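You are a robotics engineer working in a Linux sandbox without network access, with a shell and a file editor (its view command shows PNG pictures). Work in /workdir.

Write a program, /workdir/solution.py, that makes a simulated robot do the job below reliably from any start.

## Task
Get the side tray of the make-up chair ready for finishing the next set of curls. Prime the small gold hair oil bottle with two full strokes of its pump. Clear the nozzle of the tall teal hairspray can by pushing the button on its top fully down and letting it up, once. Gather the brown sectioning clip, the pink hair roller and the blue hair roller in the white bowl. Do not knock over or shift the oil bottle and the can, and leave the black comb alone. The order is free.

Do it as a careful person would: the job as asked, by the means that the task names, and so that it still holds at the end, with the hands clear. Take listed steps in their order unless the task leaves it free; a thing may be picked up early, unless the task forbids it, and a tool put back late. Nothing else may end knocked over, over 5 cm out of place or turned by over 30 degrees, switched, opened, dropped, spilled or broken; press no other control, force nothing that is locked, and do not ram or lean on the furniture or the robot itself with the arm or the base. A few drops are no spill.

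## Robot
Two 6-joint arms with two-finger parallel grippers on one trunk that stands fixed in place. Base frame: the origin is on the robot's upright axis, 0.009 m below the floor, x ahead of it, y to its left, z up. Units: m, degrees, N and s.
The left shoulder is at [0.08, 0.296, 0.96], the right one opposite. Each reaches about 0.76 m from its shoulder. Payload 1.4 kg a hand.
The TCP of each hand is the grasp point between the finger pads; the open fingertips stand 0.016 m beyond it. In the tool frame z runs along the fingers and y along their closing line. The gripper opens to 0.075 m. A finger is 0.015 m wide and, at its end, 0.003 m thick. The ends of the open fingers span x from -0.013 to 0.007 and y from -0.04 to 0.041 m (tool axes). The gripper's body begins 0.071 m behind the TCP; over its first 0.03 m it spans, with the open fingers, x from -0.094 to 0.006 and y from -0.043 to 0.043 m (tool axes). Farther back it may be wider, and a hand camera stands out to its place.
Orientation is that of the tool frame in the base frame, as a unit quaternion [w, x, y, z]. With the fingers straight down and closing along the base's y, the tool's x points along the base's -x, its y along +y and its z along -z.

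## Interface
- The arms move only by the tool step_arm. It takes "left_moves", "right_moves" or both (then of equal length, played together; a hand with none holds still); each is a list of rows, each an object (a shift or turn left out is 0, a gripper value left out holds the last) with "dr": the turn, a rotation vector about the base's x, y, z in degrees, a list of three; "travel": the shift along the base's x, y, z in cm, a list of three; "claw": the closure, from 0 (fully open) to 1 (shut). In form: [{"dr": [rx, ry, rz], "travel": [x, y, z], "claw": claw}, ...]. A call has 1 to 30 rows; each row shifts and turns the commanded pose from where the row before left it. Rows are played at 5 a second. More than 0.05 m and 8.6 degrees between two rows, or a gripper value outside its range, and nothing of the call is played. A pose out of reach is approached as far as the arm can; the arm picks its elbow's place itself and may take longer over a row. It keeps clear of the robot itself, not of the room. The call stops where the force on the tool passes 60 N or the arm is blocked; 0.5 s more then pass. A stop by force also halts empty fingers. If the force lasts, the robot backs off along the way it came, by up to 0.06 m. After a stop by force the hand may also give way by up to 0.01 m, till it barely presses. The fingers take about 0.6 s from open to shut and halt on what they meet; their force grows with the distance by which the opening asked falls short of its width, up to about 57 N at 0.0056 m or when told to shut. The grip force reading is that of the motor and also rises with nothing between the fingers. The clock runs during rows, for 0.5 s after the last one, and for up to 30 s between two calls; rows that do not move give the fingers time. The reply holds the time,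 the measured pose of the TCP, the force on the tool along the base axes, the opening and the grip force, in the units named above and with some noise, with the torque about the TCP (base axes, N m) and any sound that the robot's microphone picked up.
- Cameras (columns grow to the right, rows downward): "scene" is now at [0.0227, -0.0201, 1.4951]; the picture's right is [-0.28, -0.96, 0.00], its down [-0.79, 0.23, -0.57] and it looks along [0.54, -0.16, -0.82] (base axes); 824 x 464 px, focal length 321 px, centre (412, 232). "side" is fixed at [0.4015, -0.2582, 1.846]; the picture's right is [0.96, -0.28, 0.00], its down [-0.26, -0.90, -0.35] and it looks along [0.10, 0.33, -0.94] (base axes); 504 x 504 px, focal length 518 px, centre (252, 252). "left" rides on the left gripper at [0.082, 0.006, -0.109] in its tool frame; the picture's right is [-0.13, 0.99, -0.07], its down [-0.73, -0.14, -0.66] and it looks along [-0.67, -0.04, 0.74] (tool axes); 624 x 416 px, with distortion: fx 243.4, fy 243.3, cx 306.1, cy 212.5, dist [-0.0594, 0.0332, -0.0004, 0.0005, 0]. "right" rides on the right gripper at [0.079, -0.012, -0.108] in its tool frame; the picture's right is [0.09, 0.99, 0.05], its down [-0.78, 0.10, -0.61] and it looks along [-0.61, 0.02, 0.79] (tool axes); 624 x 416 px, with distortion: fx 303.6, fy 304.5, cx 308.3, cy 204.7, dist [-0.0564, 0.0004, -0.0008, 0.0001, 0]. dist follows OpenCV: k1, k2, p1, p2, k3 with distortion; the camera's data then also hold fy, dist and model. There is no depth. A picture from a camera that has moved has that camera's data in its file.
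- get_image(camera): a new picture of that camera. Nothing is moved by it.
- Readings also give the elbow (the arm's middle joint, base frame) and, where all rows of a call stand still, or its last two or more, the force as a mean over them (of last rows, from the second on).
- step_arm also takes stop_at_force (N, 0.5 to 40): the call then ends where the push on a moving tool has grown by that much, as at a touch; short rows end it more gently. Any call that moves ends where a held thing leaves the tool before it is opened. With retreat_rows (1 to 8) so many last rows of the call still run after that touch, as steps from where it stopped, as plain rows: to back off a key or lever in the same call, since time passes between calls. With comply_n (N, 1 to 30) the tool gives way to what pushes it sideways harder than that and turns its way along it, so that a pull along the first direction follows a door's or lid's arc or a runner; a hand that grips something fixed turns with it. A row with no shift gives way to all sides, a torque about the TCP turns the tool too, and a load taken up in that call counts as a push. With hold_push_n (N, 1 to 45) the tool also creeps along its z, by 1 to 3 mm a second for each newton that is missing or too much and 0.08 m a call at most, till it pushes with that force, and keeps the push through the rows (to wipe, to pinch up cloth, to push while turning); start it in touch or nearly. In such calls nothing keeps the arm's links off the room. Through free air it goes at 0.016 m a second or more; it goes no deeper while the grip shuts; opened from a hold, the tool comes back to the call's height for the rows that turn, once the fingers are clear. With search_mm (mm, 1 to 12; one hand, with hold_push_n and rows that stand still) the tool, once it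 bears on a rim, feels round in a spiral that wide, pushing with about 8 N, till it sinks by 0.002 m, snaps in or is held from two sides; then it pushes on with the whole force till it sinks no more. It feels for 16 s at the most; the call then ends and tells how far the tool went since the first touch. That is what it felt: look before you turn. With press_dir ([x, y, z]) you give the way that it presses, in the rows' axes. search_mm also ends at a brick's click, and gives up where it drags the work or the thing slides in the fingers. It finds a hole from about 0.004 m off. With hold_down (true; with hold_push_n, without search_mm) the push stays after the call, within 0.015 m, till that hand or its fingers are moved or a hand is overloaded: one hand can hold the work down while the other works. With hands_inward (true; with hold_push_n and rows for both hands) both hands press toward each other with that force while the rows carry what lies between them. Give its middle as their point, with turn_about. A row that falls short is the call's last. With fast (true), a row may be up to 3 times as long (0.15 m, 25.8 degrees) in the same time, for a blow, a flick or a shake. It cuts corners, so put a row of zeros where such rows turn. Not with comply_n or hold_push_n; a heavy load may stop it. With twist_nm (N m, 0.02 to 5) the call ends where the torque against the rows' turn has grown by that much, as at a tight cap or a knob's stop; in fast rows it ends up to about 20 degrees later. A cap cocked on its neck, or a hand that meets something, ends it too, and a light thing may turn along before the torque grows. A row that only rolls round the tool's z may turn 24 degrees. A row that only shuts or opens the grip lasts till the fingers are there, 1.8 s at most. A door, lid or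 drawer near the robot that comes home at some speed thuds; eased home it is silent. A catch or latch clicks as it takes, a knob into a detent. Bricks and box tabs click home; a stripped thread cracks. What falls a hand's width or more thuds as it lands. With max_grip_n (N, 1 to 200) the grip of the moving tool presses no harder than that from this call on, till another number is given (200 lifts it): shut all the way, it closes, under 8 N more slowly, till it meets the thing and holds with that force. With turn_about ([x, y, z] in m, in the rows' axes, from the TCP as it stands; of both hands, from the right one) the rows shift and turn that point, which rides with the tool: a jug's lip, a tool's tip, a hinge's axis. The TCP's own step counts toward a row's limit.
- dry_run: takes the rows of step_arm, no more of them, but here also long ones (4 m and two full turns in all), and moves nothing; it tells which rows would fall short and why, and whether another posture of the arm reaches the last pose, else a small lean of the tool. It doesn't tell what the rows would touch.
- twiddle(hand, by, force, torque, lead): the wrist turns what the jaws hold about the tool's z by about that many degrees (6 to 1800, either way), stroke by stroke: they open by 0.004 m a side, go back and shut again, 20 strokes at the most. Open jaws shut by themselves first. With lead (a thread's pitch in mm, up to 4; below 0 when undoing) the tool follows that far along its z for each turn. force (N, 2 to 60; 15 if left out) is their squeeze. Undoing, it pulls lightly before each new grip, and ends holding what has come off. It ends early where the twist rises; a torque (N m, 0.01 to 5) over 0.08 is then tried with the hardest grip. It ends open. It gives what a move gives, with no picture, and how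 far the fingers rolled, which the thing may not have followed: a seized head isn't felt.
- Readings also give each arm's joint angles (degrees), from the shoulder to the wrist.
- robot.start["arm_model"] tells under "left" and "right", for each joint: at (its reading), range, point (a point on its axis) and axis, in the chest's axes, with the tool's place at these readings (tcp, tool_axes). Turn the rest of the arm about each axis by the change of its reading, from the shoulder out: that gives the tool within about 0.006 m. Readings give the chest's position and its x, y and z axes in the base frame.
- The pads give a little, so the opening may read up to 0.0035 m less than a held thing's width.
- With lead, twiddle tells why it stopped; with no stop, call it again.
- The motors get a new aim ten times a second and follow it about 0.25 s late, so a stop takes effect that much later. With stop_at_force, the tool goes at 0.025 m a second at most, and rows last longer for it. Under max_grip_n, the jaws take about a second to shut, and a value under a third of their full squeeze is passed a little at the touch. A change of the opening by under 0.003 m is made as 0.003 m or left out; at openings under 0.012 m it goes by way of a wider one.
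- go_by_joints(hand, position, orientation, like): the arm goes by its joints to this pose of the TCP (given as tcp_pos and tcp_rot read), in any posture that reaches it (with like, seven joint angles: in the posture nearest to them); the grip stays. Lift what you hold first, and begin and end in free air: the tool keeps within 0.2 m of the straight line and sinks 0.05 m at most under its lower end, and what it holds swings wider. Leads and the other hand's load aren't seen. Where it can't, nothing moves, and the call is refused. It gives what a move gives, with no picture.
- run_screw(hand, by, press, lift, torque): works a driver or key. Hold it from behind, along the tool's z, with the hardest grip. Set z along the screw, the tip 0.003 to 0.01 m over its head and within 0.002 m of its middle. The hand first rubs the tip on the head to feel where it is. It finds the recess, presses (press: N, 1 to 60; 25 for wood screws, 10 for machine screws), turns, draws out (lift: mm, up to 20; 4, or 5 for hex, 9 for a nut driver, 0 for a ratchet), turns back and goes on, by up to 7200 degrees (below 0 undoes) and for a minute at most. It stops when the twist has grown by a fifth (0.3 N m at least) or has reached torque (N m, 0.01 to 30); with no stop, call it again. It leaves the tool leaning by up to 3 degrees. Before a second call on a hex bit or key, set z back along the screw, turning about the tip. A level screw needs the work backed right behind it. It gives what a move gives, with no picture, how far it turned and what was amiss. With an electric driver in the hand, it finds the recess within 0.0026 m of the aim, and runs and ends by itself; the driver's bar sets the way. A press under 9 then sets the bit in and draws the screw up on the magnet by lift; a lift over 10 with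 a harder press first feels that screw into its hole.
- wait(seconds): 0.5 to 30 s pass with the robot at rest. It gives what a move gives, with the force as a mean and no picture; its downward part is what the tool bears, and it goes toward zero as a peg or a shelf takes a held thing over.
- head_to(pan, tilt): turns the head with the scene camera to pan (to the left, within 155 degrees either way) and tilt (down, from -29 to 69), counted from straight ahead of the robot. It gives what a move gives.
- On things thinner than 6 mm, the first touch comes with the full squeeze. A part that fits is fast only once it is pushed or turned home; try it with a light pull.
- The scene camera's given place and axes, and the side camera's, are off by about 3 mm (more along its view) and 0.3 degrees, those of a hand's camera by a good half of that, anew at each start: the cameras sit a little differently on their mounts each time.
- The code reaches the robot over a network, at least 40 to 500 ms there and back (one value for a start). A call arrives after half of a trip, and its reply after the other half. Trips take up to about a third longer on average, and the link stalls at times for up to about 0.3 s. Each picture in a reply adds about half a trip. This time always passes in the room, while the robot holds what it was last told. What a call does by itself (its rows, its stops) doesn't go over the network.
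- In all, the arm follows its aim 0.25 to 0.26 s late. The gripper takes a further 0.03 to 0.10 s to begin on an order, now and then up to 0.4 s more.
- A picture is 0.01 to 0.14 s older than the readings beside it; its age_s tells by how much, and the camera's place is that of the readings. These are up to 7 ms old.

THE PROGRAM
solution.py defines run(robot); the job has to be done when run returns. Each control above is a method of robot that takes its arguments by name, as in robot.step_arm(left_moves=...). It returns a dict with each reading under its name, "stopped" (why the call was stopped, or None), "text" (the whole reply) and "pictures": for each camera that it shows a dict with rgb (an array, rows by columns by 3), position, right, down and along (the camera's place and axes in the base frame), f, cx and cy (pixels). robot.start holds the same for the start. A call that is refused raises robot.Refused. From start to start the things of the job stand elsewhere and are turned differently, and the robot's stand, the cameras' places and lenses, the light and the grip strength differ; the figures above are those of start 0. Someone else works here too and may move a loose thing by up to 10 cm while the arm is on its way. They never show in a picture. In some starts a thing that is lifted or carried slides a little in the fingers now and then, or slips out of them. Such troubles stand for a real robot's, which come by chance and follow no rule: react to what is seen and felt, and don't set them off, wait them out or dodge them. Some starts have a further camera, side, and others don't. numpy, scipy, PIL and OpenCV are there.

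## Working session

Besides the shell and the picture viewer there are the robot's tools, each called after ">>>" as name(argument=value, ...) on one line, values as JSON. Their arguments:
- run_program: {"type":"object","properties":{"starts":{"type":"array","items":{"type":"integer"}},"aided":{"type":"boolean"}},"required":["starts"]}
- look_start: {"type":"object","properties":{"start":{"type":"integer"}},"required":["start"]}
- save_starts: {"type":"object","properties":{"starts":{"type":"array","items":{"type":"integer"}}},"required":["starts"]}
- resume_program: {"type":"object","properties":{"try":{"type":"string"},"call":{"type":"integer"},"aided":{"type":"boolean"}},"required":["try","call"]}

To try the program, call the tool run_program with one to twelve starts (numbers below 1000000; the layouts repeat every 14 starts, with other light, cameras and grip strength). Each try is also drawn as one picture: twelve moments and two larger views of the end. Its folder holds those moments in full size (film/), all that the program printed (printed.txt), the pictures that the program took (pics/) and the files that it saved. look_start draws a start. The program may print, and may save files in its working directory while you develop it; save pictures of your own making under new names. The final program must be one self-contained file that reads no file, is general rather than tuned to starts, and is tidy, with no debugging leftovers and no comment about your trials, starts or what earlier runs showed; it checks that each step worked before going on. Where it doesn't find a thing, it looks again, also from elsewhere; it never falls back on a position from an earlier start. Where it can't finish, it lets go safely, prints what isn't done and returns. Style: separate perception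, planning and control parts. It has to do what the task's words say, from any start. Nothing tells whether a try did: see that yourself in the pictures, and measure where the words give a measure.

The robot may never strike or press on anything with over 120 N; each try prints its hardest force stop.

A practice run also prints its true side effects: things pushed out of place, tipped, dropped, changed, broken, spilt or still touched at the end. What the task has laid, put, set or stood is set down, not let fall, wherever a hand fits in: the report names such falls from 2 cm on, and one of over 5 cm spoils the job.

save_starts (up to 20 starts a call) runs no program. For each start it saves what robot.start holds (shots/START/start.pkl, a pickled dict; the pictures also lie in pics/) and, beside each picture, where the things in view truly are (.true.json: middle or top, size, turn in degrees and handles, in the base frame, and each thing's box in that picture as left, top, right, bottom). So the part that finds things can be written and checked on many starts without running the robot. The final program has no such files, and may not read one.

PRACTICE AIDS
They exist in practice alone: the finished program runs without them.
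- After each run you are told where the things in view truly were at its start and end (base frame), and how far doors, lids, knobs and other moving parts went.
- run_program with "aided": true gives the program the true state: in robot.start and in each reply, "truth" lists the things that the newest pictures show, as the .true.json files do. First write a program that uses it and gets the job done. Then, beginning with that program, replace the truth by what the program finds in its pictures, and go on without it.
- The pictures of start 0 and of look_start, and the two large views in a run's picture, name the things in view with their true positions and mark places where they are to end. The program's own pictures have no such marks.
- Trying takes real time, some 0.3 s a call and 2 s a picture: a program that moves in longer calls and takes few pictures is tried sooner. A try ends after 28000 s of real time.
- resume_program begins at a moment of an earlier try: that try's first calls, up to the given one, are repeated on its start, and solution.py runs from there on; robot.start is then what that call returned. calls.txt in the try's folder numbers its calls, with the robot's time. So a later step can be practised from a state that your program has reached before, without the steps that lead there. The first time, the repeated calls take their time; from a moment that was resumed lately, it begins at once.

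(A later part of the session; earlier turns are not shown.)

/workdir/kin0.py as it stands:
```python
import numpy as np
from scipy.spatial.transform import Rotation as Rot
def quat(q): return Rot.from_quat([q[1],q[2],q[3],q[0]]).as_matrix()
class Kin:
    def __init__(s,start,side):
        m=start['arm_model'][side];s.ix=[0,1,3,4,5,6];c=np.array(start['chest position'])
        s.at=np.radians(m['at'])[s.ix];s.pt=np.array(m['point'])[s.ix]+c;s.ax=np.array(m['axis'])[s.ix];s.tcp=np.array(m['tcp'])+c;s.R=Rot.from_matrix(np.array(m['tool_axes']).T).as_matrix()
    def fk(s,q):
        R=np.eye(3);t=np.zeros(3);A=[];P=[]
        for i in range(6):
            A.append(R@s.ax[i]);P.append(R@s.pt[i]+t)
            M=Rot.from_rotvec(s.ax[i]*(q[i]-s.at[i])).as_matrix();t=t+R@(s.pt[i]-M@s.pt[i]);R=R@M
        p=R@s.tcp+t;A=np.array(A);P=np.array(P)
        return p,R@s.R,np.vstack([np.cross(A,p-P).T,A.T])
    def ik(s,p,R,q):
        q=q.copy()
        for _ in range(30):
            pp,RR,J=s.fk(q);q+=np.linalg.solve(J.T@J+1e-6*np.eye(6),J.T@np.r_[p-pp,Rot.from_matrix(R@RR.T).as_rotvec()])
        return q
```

```bash
cd /workdir && cat src/25_scene.py src/30_planning.py
```

```text
class Scene:
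    """Where the tray and the things on it were last seen, and how surely.

    A thing is missing if it has not been found yet or is no longer where it was.
    """

    def __init__(self, tray):
        self.tray = tray
        self.things, self.doubts = {}, {TRAY: spread(*[1e-5] * 5)}
        self.missing = set(STANDING + LOOSE)

    def others(self, *kinds):
        return [thing for kind, thing in self.things.items() if kind not in kinds]

    def in_bowl(self, kind):
        if kind not in LOOSE or kind not in self.things or BOWL not in self.things:
            return False
        offset = self.things[kind].position - self.things[BOWL].position
        return norm(offset[:2]) < 0.045 and offset[2] < BOWL_HEIGHTS[-1] + 0.005

    def note(self, thing):
        """Enters a thing that was newly found or put down. A bowl takes its contents along."""
        if thing.kind is BOWL:
            for kind in filter(self.in_bowl, LOOSE):
                shift = thing.position - self.things[BOWL].position
                self.things[kind] = self.things[kind].changed(np.append(shift, (0, 0)))
        self.things[thing.kind] = thing
        height_doubt = 0.005 if self.in_bowl(thing.kind) else 1e-5
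        self.doubts[thing.kind] = spread(0.004, 0.004, height_doubt, 0.12, 0.015)
        self.missing.discard(thing.kind)

    def search(self, view):
        """Looks for the missing things in a picture; gives the kinds that were found."""
        view.balance(self.tray)
        wanted = [kind for kind in STANDING + LOOSE if kind in self.missing]
        for kind in wanted:
            thing, score = search_tray(view, kind, self.tray, self.others(*self.missing))
            if score >= SEEN_SCORE:
                self.note(thing)
        return set(wanted) - self.missing

    def confirm(self, view, fitted, doubts):
        """Takes over the fitted things that the picture bears out; gives their kinds."""
        seen = set()
        for thing, doubt in zip(fitted, doubts):
            score, share = edge_score(view, thing, fitted, slack=2)
            if score >= SEEN_SCORE:
                self.things[thing.kind] = thing
                self.doubts[thing.kind] = doubt + spread(0.0015, 0.0015, 0, 0.04, 0)
                self.missing.discard(thing.kind)
                seen.add(thing.kind)
            elif share > 0.5 and score < 0.8 * SEEN_SCORE and not self.in_bowl(thing.kind):
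                self.missing.add(thing.kind)
        return seen


class HandEye:
    """Learns from a hand's pictures how far the hand is from where its joints read.

    The error is an offset of each of the six joints and a shift of the whole arm.
    """

    def __init__(self, side, pose, opening, picture):
        self.side = side
        self.joints = joints_at(side, pose)
        self.error = np.zeros(9)
        # The joints' offsets are of some degrees, yet the TCP is off by far less than that implies.
        arms = levers(side, self.joints, np.zeros(3))
        offsets = np.linalg.inv(np.eye(6) / (3 * DEG) ** 2 + arms @ arms.T / 0.009 ** 2)
        self.covariance = block_diag(offsets, spread(0.004, 0.004, 0.006))
        self.located = False
        view = View(picture)
        self.given_mount = pose.inverted().carrying(Pose(view.eye, view.axes))
        self.mount = self.fitted_mount(view, opening)

    def fitted_mount(self, view, opening):
        """The camera's place on the hand, shifted till the fingers show where they should."""
        lines = [along_lines(edge, 0.003) for edge in both_fingers(FINGER_EDGE, opening)]
        fingers = Thing(Kind("fingers", Wire(*map(np.vstack, zip(*lines)))), np.zeros(3))
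        fit = fit_outlines(lambda shift: (view.placed(*self.given_mount.shifted(shift)), [fingers]),
                           spread(0.0015, 0.0015, 0.0015), (3, 2, 1.4, 1))
        return self.given_mount.shifted(fit.values)

    def true_pose(self, joints, change=0.0):
        error = self.error + change
        return pose_at(self.side, joints + error[..., :6]).shifted(error[..., 6:])

    def joints_for(self, pose):
        """The joint readings at which the hand truly has this pose."""
        return joints_at(self.side, pose.shifted(-self.error[6:])) - self.error[:6]

    def balls(self, joints, opening, load=NO_LOAD):
        centres, radii = arm_balls(self.side, joints + self.error[:6], opening, load)
        return centres + self.error[6:], radii

    def camera(self, change=0.0):
        return self.true_pose(self.joints, change).carrying(self.mount)

    def take(self, picture, opening, load, flex):
        """The view of a new picture, with the hand and its load covered."""
        view = View(picture)
        pose = Pose(view.eye, view.axes).carrying(self.given_mount.inverted())
        joints = joints_at(self.side, pose) - flex
        play = np.array([0.3, 0.2, 0.2, 0.3, 0.3, 0.3]) * DEG
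        self.covariance[:6, :6] += spread(*(play + 0.01 * np.abs(joints - self.joints)))
        self.joints = joints
        view = view.placed(*self.mount)
        for hull in (*both_fingers(FINGER_HULL, opening), PALM_HULL):
            view.cover_hull(hull)
        view.cover_balls(load[:, :3], load[:, 3] + 0.003)
        return view.placed(*self.camera())

    def likely_changes(self, view, things):
        """A coarse random search for changes of the error that lay the outlines on edges."""
        points, ahead = [], []
        for thing in things:
            own, tangents, visible = thing.kind.shape.outline(thing.to_own(view.eye))
            visible = visible & ~screened(view, thing.to_base(own), thing, things)
            points.append(thing.to_base(own[visible]))
            ahead.append(thing.to_base((own + 1e-4 * tangents)[visible]))
        points, ahead = np.vstack(points), np.vstack(ahead)
        centred = view.placed(np.zeros(3), np.eye(3))
        random = np.random.default_rng(0)
        best = np.zeros((1, 9))
        for count, size, slack in ((400, 1.2, 4), (400, 0.4, 2)) if self.located else (
                (5000, 1.1, 7), (2000, 0.3, 4), (1500, 0.12, 2)):
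            changes = best[np.arange(count) % len(best)]
            changes = changes + size * random.multivariate_normal(np.zeros(9), self.covariance, count)
            cameras = self.camera(changes)
            pixels, normals = centred.project_lines(cameras.to_own(points), cameras.to_own(ahead))
            scores = dot(view.edge_at(pixels, normals, slack) - 0.3, view.shows(pixels))
            scores -= 0.5 * dot(changes @ np.linalg.inv(self.covariance), changes)
            best = changes[np.argsort(-scores)[:count // 50]]
        return best[:1]

    def learn(self, view, scene):
        """Fits the hand and the known things to a view at once; gives the kinds seen."""
        things = [*scene.things.values(), scene.tray]

        def arrange(values):
            return (view.placed(*self.camera(values[:9])),
                    [thing.changed(c) for thing, c in zip(things, values[9:].reshape(-1, 5))])

        doubt = block_diag(self.covariance, *(scene.doubts[thing.kind] for thing in things))
        firsts = [None] + [np.pad(change, (0, len(doubt) - 9))
                           for change in self.likely_changes(view, things)]
        fit = max((fit_outlines(arrange, doubt, (3.5, 2.5, 1.7, 1.2, 1), first) for first in firsts),
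                  key=lambda result: result.support)
        fitted_view, fitted = arrange(fit.values)
        scores = [edge_score(fitted_view, thing, fitted, slack=2)[0] for thing in fitted]
        if sum(score >= SEEN_SCORE for score in scores) < (1 if self.located else 3):
            return set()
        self.error, self.covariance = self.error + fit.values[:9], fit.covariance[:9, :9]
        self.located = True
        doubts = [fit.covariance[i:i + 5, i:i + 5] for i in range(9, len(doubt), 5)]
        return scene.confirm(fitted_view, fitted[:-1], doubts)


# ======================================================================================
# Planning: many poses are tried, and the roomiest and easiest one is taken
# ======================================================================================

LOOKOUT = 0.075         # height over a grasp or a placing from which the hand looks first
CARRY_HEIGHT = 0.09     # of a carried thing's underside, over the tray
HOPELESS = 50.0         # a cost from which on a pose is not used
DOWNWARD = tool_rotation(0.0, 0.0)

# The target and the lookout are tool poses; contact is the point of the tool that touches.
Plan = namedtuple("Plan", "cost side target lookout opening contact", defaults=[None])
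# A thing in the hand, with its pose in the tool frame.
Held = namedtuple("Held", "kind pose")


class Trouble(Exception):
    """A step did not go as planned."""


def load_balls(held):
    if held is None:
        return NO_LOAD
    return np.vstack([beads(held.pose.to_base(np.array([a, b, b])), radius, radius)
                      for a, b, radius in held.kind.rods])


def bowl_distance(points, bowl):
    offset = points - bowl.position
    section = np.stack([norm(offset[..., :2]), offset[..., 2]], -1)
    wall = np.column_stack([BOWL_RADII, BOWL_HEIGHTS]) * bowl.scale
    return np.min([segment_distance(section, a, b) for a, b in zip(wall[:-1], wall[1:])], 0)


def things_distance(points, things):
    """Distance to the nearest of the things; far ones are not measured exactly."""
    distance = np.full(points.shape[:-1], 0.1)
    for thing in things:
        near = np.abs(points[..., :2] - thing.position[:2]).max(-1) < 0.16
        gaps = [segment_distance(points[near], a, b) - radius for a, b, radius in thing.rods()]
        if thing.kind is BOWL:
            gaps.append(bowl_distance(points[near], thing))
        distance[near] = np.min([distance[near], *gaps], 0)
    return distance


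def beyond_limits(joints):
    return np.maximum(np.maximum(JOINT_LOW - joints, joints - JOINT_HIGH), 0).sum(-1)


class Planner:
    """Plans for one arm as it stands, with the other one at rest."""

    def __init__(self, scene, eye, joints, other_hand):
        self.scene, self.eye, self.joints, self.side = scene, eye, joints, eye.side
        self.rods = [*scene.tray.rods(), (other_hand + 0.08 * UP, other_hand + 0.2 * UP, 0.11)]

    def clearance(self, joints, opening, load=NO_LOAD, ignored=()):
        """The least gap between the arm and what is around it, but for the ignored kinds."""
        centres, radii = self.eye.balls(joints, opening, load)
        local = (centres - self.scene.tray.position) @ turn(UP, self.scene.tray.yaw)
        outside = box_distance(local[..., :2], TRAY_HALF - TRAY_CORNER) - TRAY_CORNER
        gaps = [segment_distance(centres, a, b) - radius for a, b, radius in self.rods]
        gaps += [np.hypot(outside, np.maximum(local[..., 2] - TRAY_WALL, 0)) - 0.005,
                 np.maximum(outside, local[..., 2]) + 0.015,    # fingertips may go to the floor
                 box_distance(local - BACKREST[0], BACKREST[1]),
                 box_distance(centres - ROBOT_PLATE[0], ROBOT_PLATE[1]),
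                 things_distance(centres, self.scene.others(*ignored))]
        return (np.min(gaps, 0) - radii).min(-1)

    def costs(self, dislike, stages, opening, ignored=()):
        """Adds to the dislike of each candidate what its stages cost.

        A stage is a pose for each candidate and the gap wanted there. The arm goes to the first.
        """
        joints = [self.eye.joints_for(pose) for pose, _ in stages]
        costs = dislike + 0.15 * norm(joints[0] - self.joints) + 0.3 * joints[0][:, 4] ** 2
        costs[sum(map(beyond_limits, joints)) > 0] = np.inf
        for posture, (_, wanted) in zip(joints, stages):
            usable = costs < HOPELESS
            gap = self.clearance(posture[usable], opening, ignored=ignored)
            costs[usable] += 4 * np.maximum(1 - gap / wanted, 0) ** 2
        return costs

    def best(self, costs, target, lookout, opening):
        i = costs.argmin()
        return Plan(costs[i], self.side, target.pick(i), lookout.pick(i), opening)

    def rest(self, opening):
        """A pose drawn back toward the shoulder, out of the way and out of the head's view."""
        outward = np.sign(ARM_BASES[self.side][1])
        swing, reach = combinations(np.arange(0, 61, 15) * DEG * outward, [0.2, 0.24])
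        poses = Pose(ARM_BASES[self.side] + reach[:, None] * heading(swing) + 0.06 * UP,
                     tool_rotation(swing, 15 * DEG))
        costs = self.costs(0.05 * np.abs(swing) - 5 * reach, [(poses, 0.06)], opening)
        return self.best(costs, poses, poses, opening)

    def overview(self, spot):
        """A pose from which the hand's camera looks down on the tray around a spot."""
        half_turn, twist, lean, sway = combinations(
            [0, np.pi], np.arange(-60, 61, 20) * DEG, *[np.arange(-45, 46, 15) * DEG] * 2)
        yaw = self.scene.tray.yaw + np.pi / 2 + half_turn + twist
        rotation = turn(UP, yaw) @ turn(EX, sway) @ turn(EY, -lean) @ DOWNWARD
        poses = Pose(spot - rotation @ (-0.04, 0, 0.19), rotation)
        dislike = twist ** 2 + (lean + 0.2) ** 2 + sway ** 2
        return self.best(self.costs(dislike, [(poses, 0.055)], FULL_OPENING), poses, poses,
                         FULL_OPENING)

    def press(self, plunger):
        """A pose with the shut fingers' lowest edge on the middle of a plunger."""
        top = self.scene.things[plunger.kind].to_base(plunger.top * UP[None])[0]
        ahead = bearing(top - ARM_BASES[self.side])
        veer, tilt, roll = combinations(np.arange(-45, 46, 15) * DEG, np.arange(15, 91, 2.5) * DEG,
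                                        np.arange(-40, 41, 20) * DEG)
        rotation = tool_rotation(ahead + veer, tilt, roll)
        contact = xyz(0.0055, 0.003 * np.sign(roll), 0.016)
        target = Pose(top - rotate(rotation, contact), rotation)
        lookout = target.shifted(0.03 * UP - 0.05 * np.sin(tilt)[:, None] * heading(ahead))
        dislike = 2 * np.abs(tilt - plunger.tilt) + (veer * np.sin(tilt)) ** 2 + np.abs(roll)
        stages = [(lookout, 0.022), (target.shifted(0.012 * UP + 0.003 * heading(ahead)), 0.012),
                  (target.shifted(-plunger.stroke * UP), 0.012)]
        costs = self.costs(dislike, stages, 0.0, ignored=[plunger.kind])
        return self.best(costs, target, lookout, 0.0)._replace(contact=contact[costs.argmin()])

    def grasp(self, kind):
        """A grasp across a lying thing, from which it can also be laid in the bowl."""
        thing = self.scene.things[kind]
        opening = kind.width + 0.02
        half_turn, lean, sway, along = combinations(
            [0, np.pi], np.arange(-30, 46, 7.5) * DEG, np.arange(-20, 21, 10) * DEG, [-0.01, 0, 0.01])
        upright = turn(UP, thing.yaw + half_turn) @ turn(EX, sway)
        rotation = upright @ turn(EY, -lean) @ DOWNWARD
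        target = Pose(thing.to_base(xyz(along, 0, 0)), rotation)
        lowest = target.to_base(np.vstack(both_fingers(FINGER_END, opening)))[..., 2].min(-1)
        rise = thing.position[2] - 0.7 * kind.lift - lowest
        target = target.shifted(upright[..., 2] * (rise / np.cos(sway))[:, None])
        lookout = target.shifted(LOOKOUT * upright[..., 2])
        dislike = lean ** 2 + 0.06 / kind.width * sway ** 2 + 20 * np.abs(along)
        stages = [(lookout, 0.025), (target.shifted(CARRY_HEIGHT * UP), 0.015), (target, 0.015)]
        costs = self.costs(dislike, stages, opening, ignored=[kind])
        totals = np.full(len(costs), np.inf)
        for i in distinct_best(-costs, lean[:, None], 0.1, 7):
            totals[i] = costs[i] + min(self.placing(hold(thing, target.pick(i))).cost, HOPELESS)
        return self.best(totals, target, lookout, opening)

    def resting_poses(self, kind):
        """Ways for a thing to lie in the bowl, on its floor or its contents, with their dislike."""
        bowl = self.scene.things[BOWL]
        contents = [thing for thing in self.scene.others(kind) if self.scene.in_bowl(thing.kind)]
        yaw, aside, pitch = combinations(np.arange(0, 360, 15) * DEG,
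                                         np.arange(-0.024, 0.025, 0.008), [-0.25, 0, 0.25])
        poses = Pose(bowl.position + aside[:, None] * heading(yaw + np.pi / 2),
                     turn(UP, yaw) @ turn(EY, pitch))
        balls = load_balls(Held(kind, Pose(np.zeros(3), np.eye(3))))
        heights = np.full(len(yaw), CARRY_HEIGHT)
        for _ in range(14):
            centres = poses.shifted(heights[:, None] * UP).to_base(balls[:, :3])
            heights -= (things_distance(centres, [bowl, *contents]) - balls[:, 3]).min(-1)
        room_left = 0 if contents or kind is CLIP else np.minimum(np.abs(aside), 0.016)
        return poses.shifted(heights[:, None] * UP), 80 * heights - 40 * room_left + np.abs(pitch)

    def placing(self, held):
        """A pose at which the held thing rests in the bowl."""
        poses, dislike = self.resting_poses(held.kind)
        level = np.arcsin(held.pose.rotation[1, 2] * np.sign(held.pose.rotation[1, 1]))
        spins = [0.0] if held.kind is CLIP else np.array([-0.25, 0, 0.25])
        index, spin = combinations(np.flatnonzero(dislike < dislike.min() + 1.6), spins)
        lying = Pose(poses.position[index], poses.rotation[index] @ turn(EX, spin - level))
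        target = lying.carrying(held.pose.inverted())
        height = self.scene.tray.position[2] + CARRY_HEIGHT + held.kind.lift
        lookout = target.shifted((height - lying.position[:, 2:]) * UP)
        opening = held.kind.width + 0.009
        costs = self.costs(dislike[index] + spin ** 2, [(lookout, 0.02), (target, 0.008)], opening,
                           ignored=[held.kind, *filter(self.scene.in_bowl, LOOSE)])
        return self.best(costs, target, lookout, opening)

    def path(self, pose, opening, load):
        """Joint postures that lead to a pose, bent round what stands in the straight way."""
        shares = np.linspace(0, 1, 21)
        line = self.joints + np.outer(shares, self.eye.joints_for(pose) - self.joints)
        gaps = self.clearance(line, opening, load)
        wanted = np.minimum(0.03, np.minimum(gaps[0] + 0.03 * shares, gaps[-1] + 0.03 * shares[::-1]))
        if (gaps > wanted - 0.005).all():
            return line
        waves = np.sin(np.pi * np.outer(shares, [1, 2, 3])) / (1, 2, 4)
        random, bends = np.random.default_rng(0), np.zeros((2, 3, 6))
        for size in (0.25, 0.2, 0.15, 0.1, 0.06, 0.03):
            bends = np.vstack([bends, bends[1] + size * random.normal(size=(50, 3, 6))])
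            paths = line + waves @ bends
            lack = np.maximum(wanted - self.clearance(paths, opening, load), 0)
            costs = (norm(np.diff(paths, axis=1)).sum(-1) + 30 * lack.sum(-1) + 100 * lack.max(-1)
                     + 10 * beyond_limits(paths).sum(-1))
            order = np.argsort(costs)
            bends = np.stack([bends[order[0]], bends[order[:6]].mean(0)])
        if (lack[order[0]] > np.maximum(0.6 * wanted, 0.005)).any():
            raise Trouble("there is no free way for the arm")
        return paths[order[0]]


def hold(thing, tool_pose):
    return Held(thing.kind, tool_pose.inverted().carrying(Pose(thing.position, turn(UP, thing.yaw))))


def following(pose, before, now):
    """A pose moved along with a thing whose place is now known better."""
    twist = turn(UP, now.yaw - before.yaw)
    return Pose(now.position + twist @ (pose.position - before.position), twist @ pose.rotation)
```

```bash
cd /workdir && cat src/40_control.py src/50_task.py exp/dev.py
```

```text
# ======================================================================================
# Control
# ======================================================================================

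STIFFNESS = np.array([80, 80, 80, 10, 10, 10])      # N m per radian that a joint trails its aim
FLEX = 0.056            # the links give by this share of the joints' trail, unseen in the readings
GRIP_FORCE = 14.0
ROWS_PER_CALL = 30


class Arm:
    """Moves one arm. Poses are true ones, as its camera has located the hand."""

    def __init__(self, robot, side):
        self.robot, self.side = robot, side
        self.reply = robot.start
        self.aim = self.joints
        self.trim = np.zeros(6)     # what has to be added to an aim to overcome the friction
        self.held = None
        self.eye = HandEye(side, pose_at(side, self.joints), self.opening,
                           robot.start["pictures"].get(side) or self.picture())

    @property
    def joints(self):
        w, x, y, z = self.reply[f"{self.side}_tcp_rot"]
        return joints_at(self.side, Pose(np.array(self.reply[f"{self.side}_tcp_pos"]),
                                         Rotation.from_quat([x, y, z, w]).as_matrix()))

    @property
    def flex(self):
        return FLEX * (self.aim - self.joints)

    @property
    def pose(self):
        return self.eye.true_pose(self.joints - self.flex)

    @property
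    def opening(self):
        return self.reply[f"{self.side}_grip_width"]

    def picture(self):
        return self.robot.get_image(camera=self.side)["pictures"][self.side]

    def view(self):
        return self.eye.take(self.picture(), self.opening, load_balls(self.held), self.flex)

    def send(self, rows):
        self.reply = self.robot.step_arm(**{f"{self.side}_moves": rows}, max_grip_n=GRIP_FORCE)

    def play(self, aims, opening=None, still=2):
        """Goes through the joint aims, one for each row, and stays for some rows."""
        aims = np.vstack([self.aim, *aims, *[aims[-1]] * still])
        poses = pose_at(self.side, aims)
        turns = rotation_vector(poses.rotation[1:] @ inverse(poses.rotation[:-1]))
        rows = [{"travel": (100 * shift).round(5).tolist(), "dr": (twist / DEG).round(5).tolist()}
                for shift, twist in zip(np.diff(poses.position, axis=0), turns)]
        if opening is not None:
            rows[0]["claw"] = float(np.clip(1 - opening / FULL_OPENING, 0, 1))
        for first in range(0, len(rows), ROWS_PER_CALL):
            self.send(rows[first:first + ROWS_PER_CALL])
            self.aim = aims[min(first + ROWS_PER_CALL, len(rows))]
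            stopped = self.reply["stopped"]
            if stopped:
                self.send([{"travel": [0, 0, 0]}] * 3)
                self.aim, self.trim = self.joints, np.zeros(6)
                raise Trouble(stopped)

    def follow(self, path, pace, opening=None):
        """Eases along a path of joint aims; pace is the longest shift in a row."""
        poses = pose_at(self.side, path)
        turns = norm(rotation_vector(poses.rotation[1:] @ inverse(poses.rotation[:-1])))
        lengths = np.maximum(norm(np.diff(poses.position, axis=0)) / pace, turns / (7.5 * DEG))
        marks = np.append(0, np.cumsum(lengths + 1e-9))
        time = np.linspace(0, 1, int(1.5 * marks[-1]) + 3)[1:]
        places = marks[-1] * time ** 2 * (3 - 2 * time)
        self.play(np.column_stack([np.interp(places, marks, joint) for joint in path.T]), opening)

    def travel(self, path, opening=None):
        self.trim = np.zeros(6)
        self.follow(np.vstack([self.aim, path[1:]]), 0.025 if self.held else 0.04, opening)

    def slide(self, pose, pace=0.012):
        """Goes to a nearby pose in a straight line."""
        begin = self.eye.true_pose(self.aim - self.trim)
        shares = np.linspace(0.1, 1, 10)[:, None]
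        twist = rotation_vector(pose.rotation @ begin.rotation.T)
        path = self.eye.joints_for(Pose(
            begin.position + shares * (pose.position - begin.position),
            Rotation.from_rotvec(shares * twist).as_matrix() @ begin.rotation))
        path = np.clip(path + self.trim, JOINT_LOW - JOINT_RESERVE, JOINT_HIGH + JOINT_RESERVE)
        self.follow(np.vstack([self.aim, path]), pace)

    def settle(self, pose, tolerance=0.0015, corrections=4):
        """Slides to a pose and makes up for what the soft joints fall short by."""
        self.slide(pose)
        for _ in range(corrections):
            if norm(pose.position - self.pose.position) < tolerance:
                return
            lack = self.eye.joints_for(pose) - self.joints + self.flex
            self.trim = np.clip(self.trim + lack, -2 * DEG, 2 * DEG)
            self.slide(pose)

    def lift(self, height):
        pose, self.trim = self.pose, np.zeros(6)
        self.slide(pose.shifted(height * UP), pace=0.015)

    def set_opening(self, opening):
        self.play([self.aim], opening, still=3)


class Push:
    """Pushes straight down with a chosen force from where the fingertips rest on something.

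    The joints are springs, so each is aimed beyond its place in step with its lever. The hand
    then stays put, and the push has no sideways part that would tip a bottle.
    """

    LASTING_TRAIL = 37 * DEG    # trailing by more for longer than a moment counts as blocked
    ROW_TURN = 3.5 * DEG

    def __init__(self, arm, contact):
        self.arm, self.rest, self.force = arm, arm.aim, 0.0
        arms = levers(arm.side, arm.joints + arm.eye.error[:6], contact)
        self.per_newton = -arms[:, 2] / STIFFNESS * (1 + FLEX)
        ends = pose_at(arm.side, np.array([self.rest, self.rest + self.per_newton])).rotation
        self.turn_per_newton = norm(rotation_vector(ends[1] @ ends[0].T))
        self.most_lasting = self.LASTING_TRAIL * (1 + FLEX) / self.turn_per_newton

    def ramp_to(self, force):
        rows = int(abs(force - self.force) * max(self.turn_per_newton / self.ROW_TURN, 0.5)) + 1
        forces, self.force = np.linspace(self.force, force, rows + 1)[1:], force
        self.arm.play(self.rest + np.outer(forces, self.per_newton))

    def peak(self, force):
        """Rises toward a force for a moment and comes back to the present one."""
        step = min((force - self.force) / 2, 8.3 * DEG / self.turn_per_newton)
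        forces = self.force + step * np.array([1, 2, 1, 0])
        self.arm.play(self.rest + np.outer(forces, self.per_newton))


# ======================================================================================
# Task
# ======================================================================================

ATTEMPTS = 6
HEAD_LOOKS = ((-15, 50), (10, 55), (-40, 55), (-15, 65), (-15, 35))     # pan and tilt, degrees


class Job:
    def __init__(self, robot):
        self.robot = robot
        self.arms = {side: Arm(robot, side) for side in ARM_BASES}
        self.scene = None
        self.resting = set()
        self.strokes = {PUMP: [], BUTTON: []}       # for each stroke made, whether it was full
        self.origin = None                          # the tool's pose at the last grasp

    # ---------------------------------------------------------------- looking

    def head_view(self, picture=None):
        view = View(picture or self.robot.get_image(camera="scene")["pictures"]["scene"])
        for arm in self.arms.values():
            view.cover_balls(*arm.eye.balls(arm.joints, arm.opening))
        return view

    def find_scene(self):
        view = self.head_view(self.robot.start["pictures"].get("scene"))
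        tray = find_tray(view)
        for pan, tilt in HEAD_LOOKS:
            if tray is None:
                self.robot.head_to(pan=pan, tilt=tilt)
                view = self.head_view()
                tray = find_tray(view)
        if tray is None:
            raise Trouble("the tray was not found")
        self.scene = Scene(tray)
        self.scene.search(view)

    def look(self, arm):
        """Updates the hand's and the things' places from a new picture; gives the kinds seen."""
        view = arm.view()
        seen = arm.eye.learn(view, self.scene)
        if arm.eye.located and self.scene.missing:
            seen |= self.scene.search(view.placed(*arm.eye.camera()))
        if self.scene.missing.intersection(STANDING):
            self.scene.search(self.head_view())
        return seen

    def look_at(self, arm, kind):
        if kind not in self.look(arm):
            self.scene.missing.add(kind)
            raise Trouble(f"the {kind.name} is not where it was")
        return self.scene.things[kind]

    def look_over(self, along, sides=tuple(ARM_BASES)):
        """Looks down on the tray at a place along its length."""
        spot = self.scene.tray.to_base(along * EX[None])[0]
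        plan = self.choose(lambda planner: planner.overview(spot), sides)
        return self.look(self.go_to(plan))

    def find(self, kind):
        for along in (-0.1, 0.0, -0.16, 0.1):
            if kind in self.scene.missing:
                self.attempt(self.look_over, along)
        if kind in self.scene.missing:
            self.rest_arms()
            self.scene.search(self.head_view())
        if kind in self.scene.missing:
            raise Trouble(f"the {kind.name} was not found")

    def locate_hand(self, side):
        for along in (-0.06, 0.0, -0.12, 0.06):
            if not self.arms[side].eye.located:
                self.attempt(self.look_over, along, [side])
        if not self.arms[side].eye.located:
            raise Trouble(f"the {side} hand's camera does not make out the tray")

    # ---------------------------------------------------------------- getting there

    def planner(self, side):
        arm = self.arms[side]
        other = next(other for other in self.arms.values() if other is not arm)
        return Planner(self.scene, arm.eye, arm.joints, other.pose.position)

    def choose(self, make_plan, sides):
        plan = min((make_plan(self.planner(side)) for side in sides),
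                   key=lambda plan: plan.cost + 0.4 * (plan.side in self.resting))
        if plan.cost >= HOPELESS:
            raise Trouble("no hand can get there")
        return plan

    def travel(self, plan):
        arm = self.arms[plan.side]
        path = self.planner(plan.side).path(plan.lookout, max(plan.opening, arm.opening),
                                            load_balls(arm.held))
        arm.travel(path, None if arm.held else plan.opening)

    def rest_arms(self, but=None):
        for side, arm in self.arms.items():
            if side != but and side not in self.resting:
                self.travel(self.planner(side).rest(arm.opening))
                self.resting.add(side)

    def go_to(self, plan):
        self.rest_arms(but=plan.side)
        self.resting.discard(plan.side)
        self.travel(plan)
        return self.arms[plan.side]

    def approach(self, kind, make_plan, sides=tuple(ARM_BASES)):
        """Goes to a plan's lookout and plans anew, till the look from there bears the plan out."""
        arm = None
        for _ in range(ATTEMPTS):
            self.find(kind)
            plan = self.choose(make_plan, sides)
            if arm is self.arms[plan.side] and (
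                    norm(plan.lookout.position - arm.pose.position) < 0.025
                    and norm(rotation_vector(plan.lookout.rotation @ arm.pose.rotation.T)) < 0.2):
                return arm, plan
            if not self.arms[plan.side].eye.located:
                self.locate_hand(plan.side)
                continue
            arm = self.go_to(plan)
            if kind not in self.look(arm):
                self.scene.missing.add(kind)
        raise Trouble(f"the hand did not get a steady view of the {kind.name}")

    def line_up(self, arm, kind, wanted_pose, tolerance):
        """Looks and corrects till the hand is at the pose that the thing's place calls for."""
        first = thing = self.scene.things[kind]
        for _ in range(5):
            arm.settle(wanted_pose(thing), 0.6 * tolerance)
            thing = self.look_at(arm, kind)
            if norm(thing.position - first.position) > 0.015 or abs(thing.yaw - first.yaw) > 0.3:
                raise Trouble(f"the {kind.name} has moved")
            miss = norm((wanted_pose(thing).position - arm.pose.position) * (1, 1, 0.4))
            if miss < tolerance:
                break
        if miss > 2 * tolerance:
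            raise Trouble(f"the hand could not be lined up with the {kind.name}")
        return thing

    # ---------------------------------------------------------------- pressing

    def work(self, plunger):
        """Makes the strokes that a plunger still lacks."""
        arm, plan = self.approach(plunger.kind, lambda planner: planner.press(plunger))
        rotation = plan.target.rotation

        def over(thing, height):
            top = thing.to_base(plunger.top * UP[None])[0]
            return Pose(top + height * UP - rotation @ plan.contact, rotation)

        arm.slide(over(self.scene.things[plunger.kind], 0.022))
        while len(self.strokes[plunger]) < plunger.strokes:
            thing = self.line_up(arm, plunger.kind, lambda seen: over(seen, 0.007), 0.002)
            arm.settle(over(thing, 0.0), corrections=2)
            arm.slide(over(thing, -0.003))
            self.stroke(arm, plunger, plan.contact)
            arm.lift(0.022)
        arm.slide(plan.lookout)

    def stroke(self, arm, plunger, contact):
        """Pushes harder step by step, watching the plunger, till it is down; then lets it up."""
        def depth():
            thing = self.look_at(arm, plunger.kind)
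            offset = arm.pose.to_base(contact[None])[0] - thing.to_base(plunger.top * UP[None])[0]
            if norm(offset[:2]) > 0.006:
                raise Trouble(f"the fingers are off the middle of the {plunger.name}")
            return -offset[2]

        push = Push(arm, contact)
        limit = min(plunger.most_force, push.most_lasting)
        top, travel, full = depth(), 0.0, False
        try:
            while push.force < limit and not full:
                push.ramp_to(min(push.force + plunger.force_step, limit))
                before, travel = travel, depth() - top
                full = before > 0.85 * plunger.stroke and travel - before < 0.0008
            if not full:
                push.peak(push.force + 4 + 2500 * max(plunger.stroke - travel, 0))
                full = travel > 0.5 * plunger.stroke
        finally:
            if travel > 0.5 * plunger.stroke:
                self.strokes[plunger].append(full)
            if norm(arm.aim - arm.joints) > 2 * DEG:
                push.ramp_to(0.0)

    # ---------------------------------------------------------------- gathering

    def check_grip(self, arm):
        kind = arm.held.kind
        if not 0.5 * kind.width < arm.opening < kind.width + 0.008:
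            raise Trouble(f"the {kind.name} is not between the fingers")

    def pick(self, kind):
        arm, plan = self.approach(kind, lambda planner: planner.grasp(kind))
        planned = self.scene.things[kind]
        way_up = unit(plan.lookout.position - plan.target.position)
        hover = plan.target.shifted((1.7 * kind.lift + 0.01) * way_up)
        thing = self.line_up(arm, kind, lambda seen: following(hover, planned, seen), 0.004)
        arm.settle(following(plan.target, planned, thing), corrections=2)
        self.origin = arm.pose
        arm.held = hold(self.scene.things.pop(kind), arm.pose)
        arm.set_opening(0.0)
        self.check_grip(arm)
        arm.lift(CARRY_HEIGHT)
        self.check_grip(arm)
        return arm

    def let_go(self, arm):
        kind, pose = arm.held.kind, arm.pose.carrying(arm.held.pose)
        arm.set_opening(kind.width + 0.009)
        arm.held = None
        self.scene.note(Thing(kind, pose.position, bearing(pose.rotation[:, 0])))
        arm.lift(LOOKOUT)

    def gather(self, kind):
        self.find(BOWL)
        self.find(kind)
        if self.scene.in_bowl(kind):
            return
        arm = self.pick(kind)
        _, plan = self.approach(BOWL, lambda planner: planner.placing(arm.held), [arm.side])
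        self.check_grip(arm)
        arm.settle(plan.lookout.shifted(-0.015 * UP), 0.003, corrections=2)
        arm.settle(plan.target, 0.003, corrections=1)
        self.let_go(arm)
        self.look(arm)

    # ---------------------------------------------------------------- the whole job

    def recover(self):
        """After trouble: puts a held thing back where it lay and raises the hands."""
        for side, arm in self.arms.items():
            if arm.held and arm.opening < 0.5 * arm.held.kind.width:
                self.scene.missing.add(arm.held.kind)
                arm.held = None
            if arm.held:
                kind = arm.held.kind
                if norm(arm.pose.position - self.origin.position) > 0.02:
                    self.travel(Plan(0, side, self.origin, self.origin.shifted(CARRY_HEIGHT * UP), 0))
                    arm.settle(self.origin, 0.003, corrections=2)
                self.let_go(arm)
                self.scene.missing.add(kind)
            elif side not in self.resting:
                arm.lift(max(0.03, self.scene.tray.position[2] + CARRY_HEIGHT - arm.pose.position[2]))

    def attempt(self, step, *arguments):
        """Runs a step; tells whether it went well."""
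        try:
            step(*arguments)
        except (Trouble, self.robot.Refused) as trouble:
            print(f"{step.__name__}: {trouble}")
            return False
        return True

    def persist(self, step, *arguments):
        for _ in range(ATTEMPTS):
            if self.attempt(step, *arguments):
                return
            self.attempt(self.recover)

    def undone(self):
        lacks = [f"the {plunger.name} got {sum(made)} of {plunger.strokes} sure full strokes"
                 for plunger, made in self.strokes.items() if sum(made) < plunger.strokes]
        return lacks + [f"the {kind.name} is not in the bowl" for kind in LOOSE
                        if not self.scene or kind in self.scene.missing
                        or not self.scene.in_bowl(kind)]

    def do(self):
        if not self.attempt(self.find_scene):
            return
        for plunger in (PUMP, BUTTON):
            self.persist(self.work, plunger)
        for kind in LOOSE:
            self.persist(self.gather, kind)
        self.persist(self.rest_arms)


def run(robot):
    job = Job(robot)
    job.do()
    lacks = job.undone()
    print("Not done: " + "; ".join(lacks) if lacks else "The tray is ready.")


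# ---- development wrapper
import pickle, time
np.set_printoptions(suppress=True,linewidth=250)
LOG=[];_run=run;_print=print;TXT=[]
def print(*a): TXT.append(' '.join(map(str,a)))
class Rec:
    def __init__(s,r): s.r=r; s.start=r.start; s.Refused=r.Refused; LOG.append(('start',{},r.start)); s.last=dict(r.start); s.T={t['name']:t for t in r.start.get('truth',[])}
    def __getattr__(s,n):
        f=getattr(s.r,n)
        def g(**k):
            o=f(**k); LOG.append((n,k,o)); s.last.update(o); s.T.update({t['name']:t for t in o.get('truth',[])})
            return o
        return g
SHORT={CAN:'can',BOTTLE:'bot',BOWL:'bowl',BLUE_ROLLER:'blue',PINK_ROLLER:'pink',CLIP:'clip',TRAY:'tray'}
TN={CAN:'teal hairspray button',BOTTLE:'hair oil bottle',BOWL:'tint bowl',BLUE_ROLLER:'medium hair roller',PINK_ROLLER:'small hair roller',CLIP:'sectioning clip'}
def overlay(view,things,name):
    im=view.rgb[:,:,::-1].astype(np.uint8).copy()
    cv2.drawContours(im,cv2.findContours(view.covered,cv2.RETR_LIST,1)[0],-1,(0,0,255))
    for t in things:
        _,px,_,_,sh=traced(view,t,things)
        for p in px[sh]: cv2.circle(im,tuple(np.rint(p*8).astype(int).tolist()),6,(0,255,0),-1,cv2.LINE_AA,3)
    cv2.putText(im,name,(5,18),0,.6,(0,255,255),2);cv2.imwrite(f'o_{name}.jpg',im)
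def wrap(cls,name,after):
    f=getattr(cls,name)
    def g(*a,**k):
        t=time.process_time();o=f(*a,**k);after(o,time.process_time()-t,*a,**k);return o
    g.__name__=name;setattr(cls,name,g)
def _learn(o,dt,eye,view,scene):
    v=view.placed(*eye.camera());ts=[*scene.things.values(),scene.tray]
    print(f'  #{len(LOG)-1} look {eye.side[0]} t={REC.last["clock"]:.0f} err',(eye.error[:6]/DEG).round(1),(eye.error[6:]*1000).round(),' '.join('%s %.2f/%.1f'%(SHORT[t.kind],*edge_score(v,t,ts,2)) for t in ts if edge_score(v,t,ts,2)[1]>.1),'miss',[SHORT[k] for k in scene.missing],f'{dt:.1f}s')
    overlay(v,ts,f'{len(LOG)-1:03d}')
wrap(HandEye,'learn',_learn)
_st=search_tray
def search_tray(view,kind,*a):
    t=time.process_time();o=_st(view,kind,*a);tr=REC.T.get(TN[kind])
    print(f'  search {SHORT[kind]} {o[1]:.2f} at',o[0].position.round(3),f'{o[0].yaw/DEG:.0f}','true',tr and (tr['centre'],tr.get('yaw')),f'{time.process_time()-t:.1f}s');return o
def _choose(p,dt,job,*a):
    pl=job.planner(p.side);R=p.target.rotation
    print(f'plan {p.side} cost {p.cost:.2f} at',p.target.position.round(3),f'tilt {np.arccos(-R[2,2].clip(-1,1))/DEG:.0f} q',(pl.eye.joints_for(p.target)/DEG).round(),f'{dt:.1f}s')
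wrap(Job,'choose',_choose)
wrap(Arm,'settle',lambda o,dt,arm,pose,*a,**k:print(f'   #{len(LOG)-1} settle',((arm.pose.position-pose.position)*1000).round(1),'trim',(arm.trim/DEG).round(1),'F',arm.reply.get(arm.side+'_mean force')))
wrap(Arm,'set_opening',lambda o,dt,arm,w:print(f'   #{len(LOG)-1} opening {w:.3f} ->',arm.opening,arm.reply[arm.side+'_finger_force'],arm.held and REC.T.get(TN[arm.held.kind],{}).get('centre')))
def _push(o,dt,p,f):
    print(f'   #{len(LOG)-1} push {f:.1f}/{p.most_lasting:.1f} F',p.arm.reply.get(p.arm.side+'_mean force'),'lag',((p.arm.aim-p.arm.joints)/DEG).round(1),[(REC.T[n]['now'],REC.T[n]['handles'][0]) for n in ('oil pump','teal hairspray button') if n in REC.T])
wrap(Push,'ramp_to',_push);wrap(Push,'peak',_push)
def _at(th,dt,job,arm,kind):
    if kind in (CAN,BOTTLE):
        off=arm.pose.to_base(np.array([[.0055,0,.016]]))[0]-th.to_base((PUMP if kind is BOTTLE else BUTTON).top*UP[None])[0]
        print('     tip',(off@turn(UP,arm.joints[0])*1000).round(1),f'scale {th.scale:.3f}')
wrap(Job,'look_at',_at)
def run(robot):
    global REC
    REC=Rec(robot)
    try: _run(REC)
    finally:
        pickle.dump(LOG,open('log.pkl','wb'));open('dev.txt','w').write('\n'.join(TXT)+'\n')
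        _print('\n'.join(t[:160] for t in TXT if not t.startswith((' ','plan'))))
```

```bash
cd /workdir && cat common.py t10.py t14.py && cat shots/3/pics/*scene.true.json | head -150; ls shots/3 shots/3/pics; ls v | head -100
```

```text
import pickle,json,glob,cv2,numpy as np
def load(s):
    d=pickle.load(open(f'/workdir/shots/{s}/start.pkl','rb'))
    T={}
    for f in glob.glob(f'/workdir/shots/{s}/pics/*.true.json'):
        for t in json.load(open(f))['things']: T[t['name']]=t
    return d,T
def proj(p,X):
    X=np.atleast_2d(np.array(X,float))-np.array(p['position'])
    x=X@np.array(p['right']);y=X@np.array(p['down']);z=X@np.array(p['along'])
    x=x/z;y=y/z
    if p.get('dist') is not None:
        k1,k2,p1,p2,k3=p['dist'];r=x*x+y*y;g=1+k1*r+k2*r*r+k3*r**3
        x,y=x*g+2*p1*x*y+p2*(r+2*x*x),y*g+p1*(r+2*y*y)+2*p2*x*y
    return np.stack([p['f']*x+p['cx'],p.get('fy',p['f'])*y+p['cy']],-1)
def grid(ims,n):
    ims=list(ims)
    while len(ims)%n: ims.append(np.zeros_like(ims[0]))
    return np.vstack([np.hstack(ims[i:i+n]) for i in range(0,len(ims),n)])
def crop(im,c,w,h,k):
    M=np.array([[k,0,-k*(c[0]-w/2)],[0,k,-k*(c[1]-h/2)]],float)
    return cv2.warpAffine(im,M,(int(w*k),int(h*k)),flags=cv2.INTER_CUBIC)
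def trayframe(T):
    b=np.array(T['tint bowl']['centre']);c=np.array(T['teal hairspray button']['centre']);m=np.array(T['medium hair roller']['centre'])
    o=np.array(T['hair oil bottle']['centre'])
    a=np.arctan2(*((c+o)/2-m)[1::-1])-np.radians(5.5)
    R=np.array([[np.cos(a),-np.sin(a),0],[np.sin(a),np.cos(a),0],[0,0,1]])
    return np.array([b[0],b[1],T['tint bowl']['foot_top_z'][0]]),R
def rect(p,O,R,z,ur,vr,res):
    u,v=np.meshgrid(np.arange(*ur,res),np.arange(vr[1],vr[0],-res))
    X=O+np.stack([u.ravel(),v.ravel(),np.full(u.size,z)],-1)@R.T
    m=proj(p,X).reshape(*u.shape,2).astype(np.float32)
    return cv2.remap(p['rgb'][:,:,::-1],m[...,0],m[...,1],cv2.INTER_CUBIC)
def pics(run):
    L=pickle.load(open(glob.glob(f'/workdir/runs/{run}*/log.pkl')[0],'rb'));out=[];last={}
    for n,k,o in L:
        if not isinstance(o,dict): continue
        last={**last,**o}
        for c,p in o.get('pictures',{}).items(): out.append((c,p,dict(last)))
    return out
def tr(o): return {t['name']:t for t in o['truth']}
def circ(c,r,n=48):
    a=np.linspace(0,2*np.pi,n);return np.array(c)+np.stack([r*np.cos(a),r*np.sin(a),0*a],-1)
def draw(im,p,X,col=(0,255,0),k=1):
    X=np.array(X)
    if ((X-p['position'])@p['along']).min()<.01: return
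    q=proj(p,X)
    if abs(q).max()>3000: return
    cv2.polylines(im,[np.round(((q+.5)*k-.5)*16).astype(np.int32)],False,col,1,cv2.LINE_AA,4)
def traytrue(T):
    O,R=trayframe(T);a=.036
    return O+R@[-.0017,.0275,0],R@np.array([[np.cos(a),-np.sin(a),0],[np.sin(a),np.cos(a),0],[0,0,1]])
import os
def allshots(): return sorted(int(x) for x in os.listdir('/workdir/shots'))
def cliptrue(T):
    c=T['sectioning clip'];a=np.radians(c['yaw'])
    return (np.array(c['centre'])+T['brown clip jaw']['centre'])/2,a
from common import *
from sol import *
import time,sys
np.set_printoptions(suppress=True,linewidth=220)
NAMES={CAN:'teal hairspray button',BOTTLE:'hair oil bottle',BOWL:'tint bowl',BLUE_ROLLER:'medium hair roller',PINK_ROLLER:'small hair roller',CLIP:'sectioning clip'}
def one(s):
    d,T=load(s);O,R=traytrue(T);t0=time.time();v=View(d['pictures']['scene']);tray=find_tray(v)
    if tray is None: return f'{s} NO TRAY'
    off=tray.position-O
    out=f'{s} {(off*1000).round()} {((tray.yaw-np.arctan2(R[1,0],R[0,0]))/DEG+180)%360-180:.1f} ch {chair_score(v,tray):.2f}/{chair_score(v,replace(tray,yaw=tray.yaw+np.pi)):.2f}'
    v.balance(tray);known=[]
    for k,n in NAMES.items():
        th,sc=search_tray(v,k,tray,known);known.append(th)
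        out+=f' |{sc:.2f} {norm((th.position-off-T[n]["centre"])[:2])*1000:.0f}'
        if k is CLIP: out+=f' {(th.yaw/DEG-T[n]["yaw"]+180)%360-180:.0f}'
    return out+f' {time.time()-t0:.0f}s'
if __name__=='__main__':
    from multiprocessing import Pool
    for o in Pool(2).imap(one,allshots()): print(o)
from common import *
from sol import *
import time,sys
from kin0 import quat
np.set_printoptions(suppress=True,linewidth=220)
def truescene(T):
    O,R=traytrue(T);sc=Scene(Thing(TRAY,O,np.arctan2(R[1,0],R[0,0])))
    for k,n in {CAN:'teal hairspray button',BOTTLE:'hair oil bottle',BOWL:'tint bowl',BLUE_ROLLER:'medium hair roller',PINK_ROLLER:'small hair roller',CLIP:'sectioning clip'}.items():
        c=cliptrue(T)[0] if k is CLIP else T[n]['centre']
        sc.note(Thing(k,np.array([c[0],c[1],O[2]+k.lift]),T[n].get('yaw',0)*DEG if k in LOOSE else 0.))
    return sc
class R_:
    def __init__(s,d): s.start=d
def one(s):
    d,T=load(s);job=Job(R_(d));job.scene=sc=truescene(T);out=[f'{s} mount '+str([((a.eye.mount.position-a.eye.given_mount.position)*1000).round(1) for a in job.arms.values()])]
    J={k:a.joints for k,a in job.arms.items()}
    def P(side): return Planner(sc,job.arms[side].eye,J[side],pose_at(o:=('left' if side=='right' else 'right'),J[o]).position)
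    def do(tag,f,ign=(),sides=J,load=NO_LOAD):
        t=time.time();p=min((f(P(k)) for k in sides),key=lambda p:p.cost);pl=P(p.side);q=pl.eye.joints_for(p.target);t1=time.time()
        try: path=pl.path(p.lookout,p.opening,load);g=pl.clearance(path,p.opening,load).min()
        except Trouble: g=-1
        J[p.side]=pl.eye.joints_for(p.lookout)
        out.append(f'{tag} {p.side[0]} c{p.cost:.1f} t{np.arccos(-p.target.rotation[2,2].clip(-1,1))/DEG:.0f} r{q[5]/DEG:.0f} g{pl.clearance(q[None],p.opening,ignored=ign)[0]*1000:.0f}/{g*1000:.0f} {t1-t:.0f}+{time.time()-t1:.0f}s');return p
    for k in J: do('rest',lambda p:p.rest(.075),sides=[k])
    rest=dict(J)
    for k in J: do('over',lambda p:p.overview(sc.tray.to_base(-.06*EX[None])[0]),sides=[k]);J['left']=rest['left']
    for pl in (PUMP,BUTTON): do(pl.name[-4:],lambda p:p.press(pl),[pl.kind])
    for k in LOOSE:
        J.update(rest)
        g=do(k.name[:4],lambda p:p.grasp(k),[k]);h=hold(sc.things.pop(k),g.target);J[g.side]=joints_at(g.side,g.target.shifted(.09*UP))
        p=do('put',lambda p:p.placing(h),list(filter(sc.in_bowl,LOOSE)),[g.side],load_balls(h));pose=p.target.carrying(h.pose);sc.note(Thing(k,pose.position,bearing(pose.rotation[:,0])))
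        o=pose.position-sc.things[BOWL].position;out[-1]+=f' @{norm(o[:2])*1000:.0f},{o[2]*1000:.0f}'
    return ' | '.join(out)
if __name__=='__main__':
    from multiprocessing import Pool
    for o in Pool(2).imap(one,[int(x) for x in sys.argv[1:]] or range(14)): print(o)
{"time_s": 0.0, "things": [{"name": "oil pump", "centre": [0.562, -0.165, 0.889], "handles": [[0.56, -0.164, 0.899]], "moves": "slides", "axis": [0.0, 0.0, -1.0], "now": -0.0, "shut_open": [0.0, 0.007], "box": [432, 283, 437, 296]}, {"name": "teal hairspray button", "centre": [0.621, -0.138, 0.996], "handles": [[0.621, -0.138, 1.005]], "moves": "slides", "axis": [0.0, 0.0, -1.0], "now": -0.0, "shut_open": [0.0, 0.003], "box": [419, 247, 426, 256]}, {"name": "sectioning clip", "centre": [0.638, 0.147, 0.766], "size": [0.107, 0.014, 0.013], "yaw": 69.0, "tilt": 1, "foot_top_z": [0.759, 0.772], "box": [318, 305, 351, 312]}, {"name": "tint bowl", "centre": [0.578, -0.007, 0.789], "size": [0.136, 0.133, 0.06], "yaw": 51.0, "tilt": 0, "foot_top_z": [0.759, 0.819], "box": [359, 291, 404, 333]}, {"name": "small hair roller", "centre": [0.539, 0.1, 0.773], "size": [0.063, 0.027, 0.027], "yaw": 51.0, "tilt": 0, "foot_top_z": [0.759, 0.786], "box": [337, 324, 359, 342]}, {"name": "medium hair roller", "centre": [0.542, 0.18, 0.776], "size": [0.063, 0.035, 0.035], "yaw": 51.0, "tilt": 0, "foot_top_z": [0.759, 0.794], "box": [308, 325, 333, 346]}, {"name": "hair oil bottle", "centre": [0.56, -0.164, 0.818], "size": [0.046, 0.046, 0.118], "yaw": 81.0, "tilt": 0, "foot_top_z": [0.759, 0.877], "box": [425, 291, 441, 324]}, {"name": "firm hold hairspray can", "centre": [0.621, -0.138, 0.872], "size": [0.055, 0.055, 0.227], "yaw": 23.0, "tilt": 0, "foot_top_z": [0.759, 0.986], "box": [413, 251, 432, 310]}, {"name": "brown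 clip jaw", "centre": [0.649, 0.144, 0.766], "moves": "turns", "axis": [0.01, 0.0, 1.0], "pivot": [0.652, 0.165, 0.759], "now": -0.0, "shut_open": [0.0, 32.0], "box": [321, 301, 351, 311]}, {"name": "tail comb", "centre": [0.695, 0.031, 0.761], "size": [0.215, 0.026, 0.004], "yaw": 91.0, "tilt": 0, "foot_top_z": [0.759, 0.763], "box": [338, 285, 400, 299]}]}shots/3:
pics
start.pkl

shots/3/pics:
000_left.json
000_left.png
000_left.true.json
000_right.json
000_right.png
000_right.true.json
000_scene.json
000_scene.png
000_scene.true.json
000_side.json
000_side.png
000_side.true.json
a.png
b.png
scene_0.png
scene_12.png
scene_6.png
```

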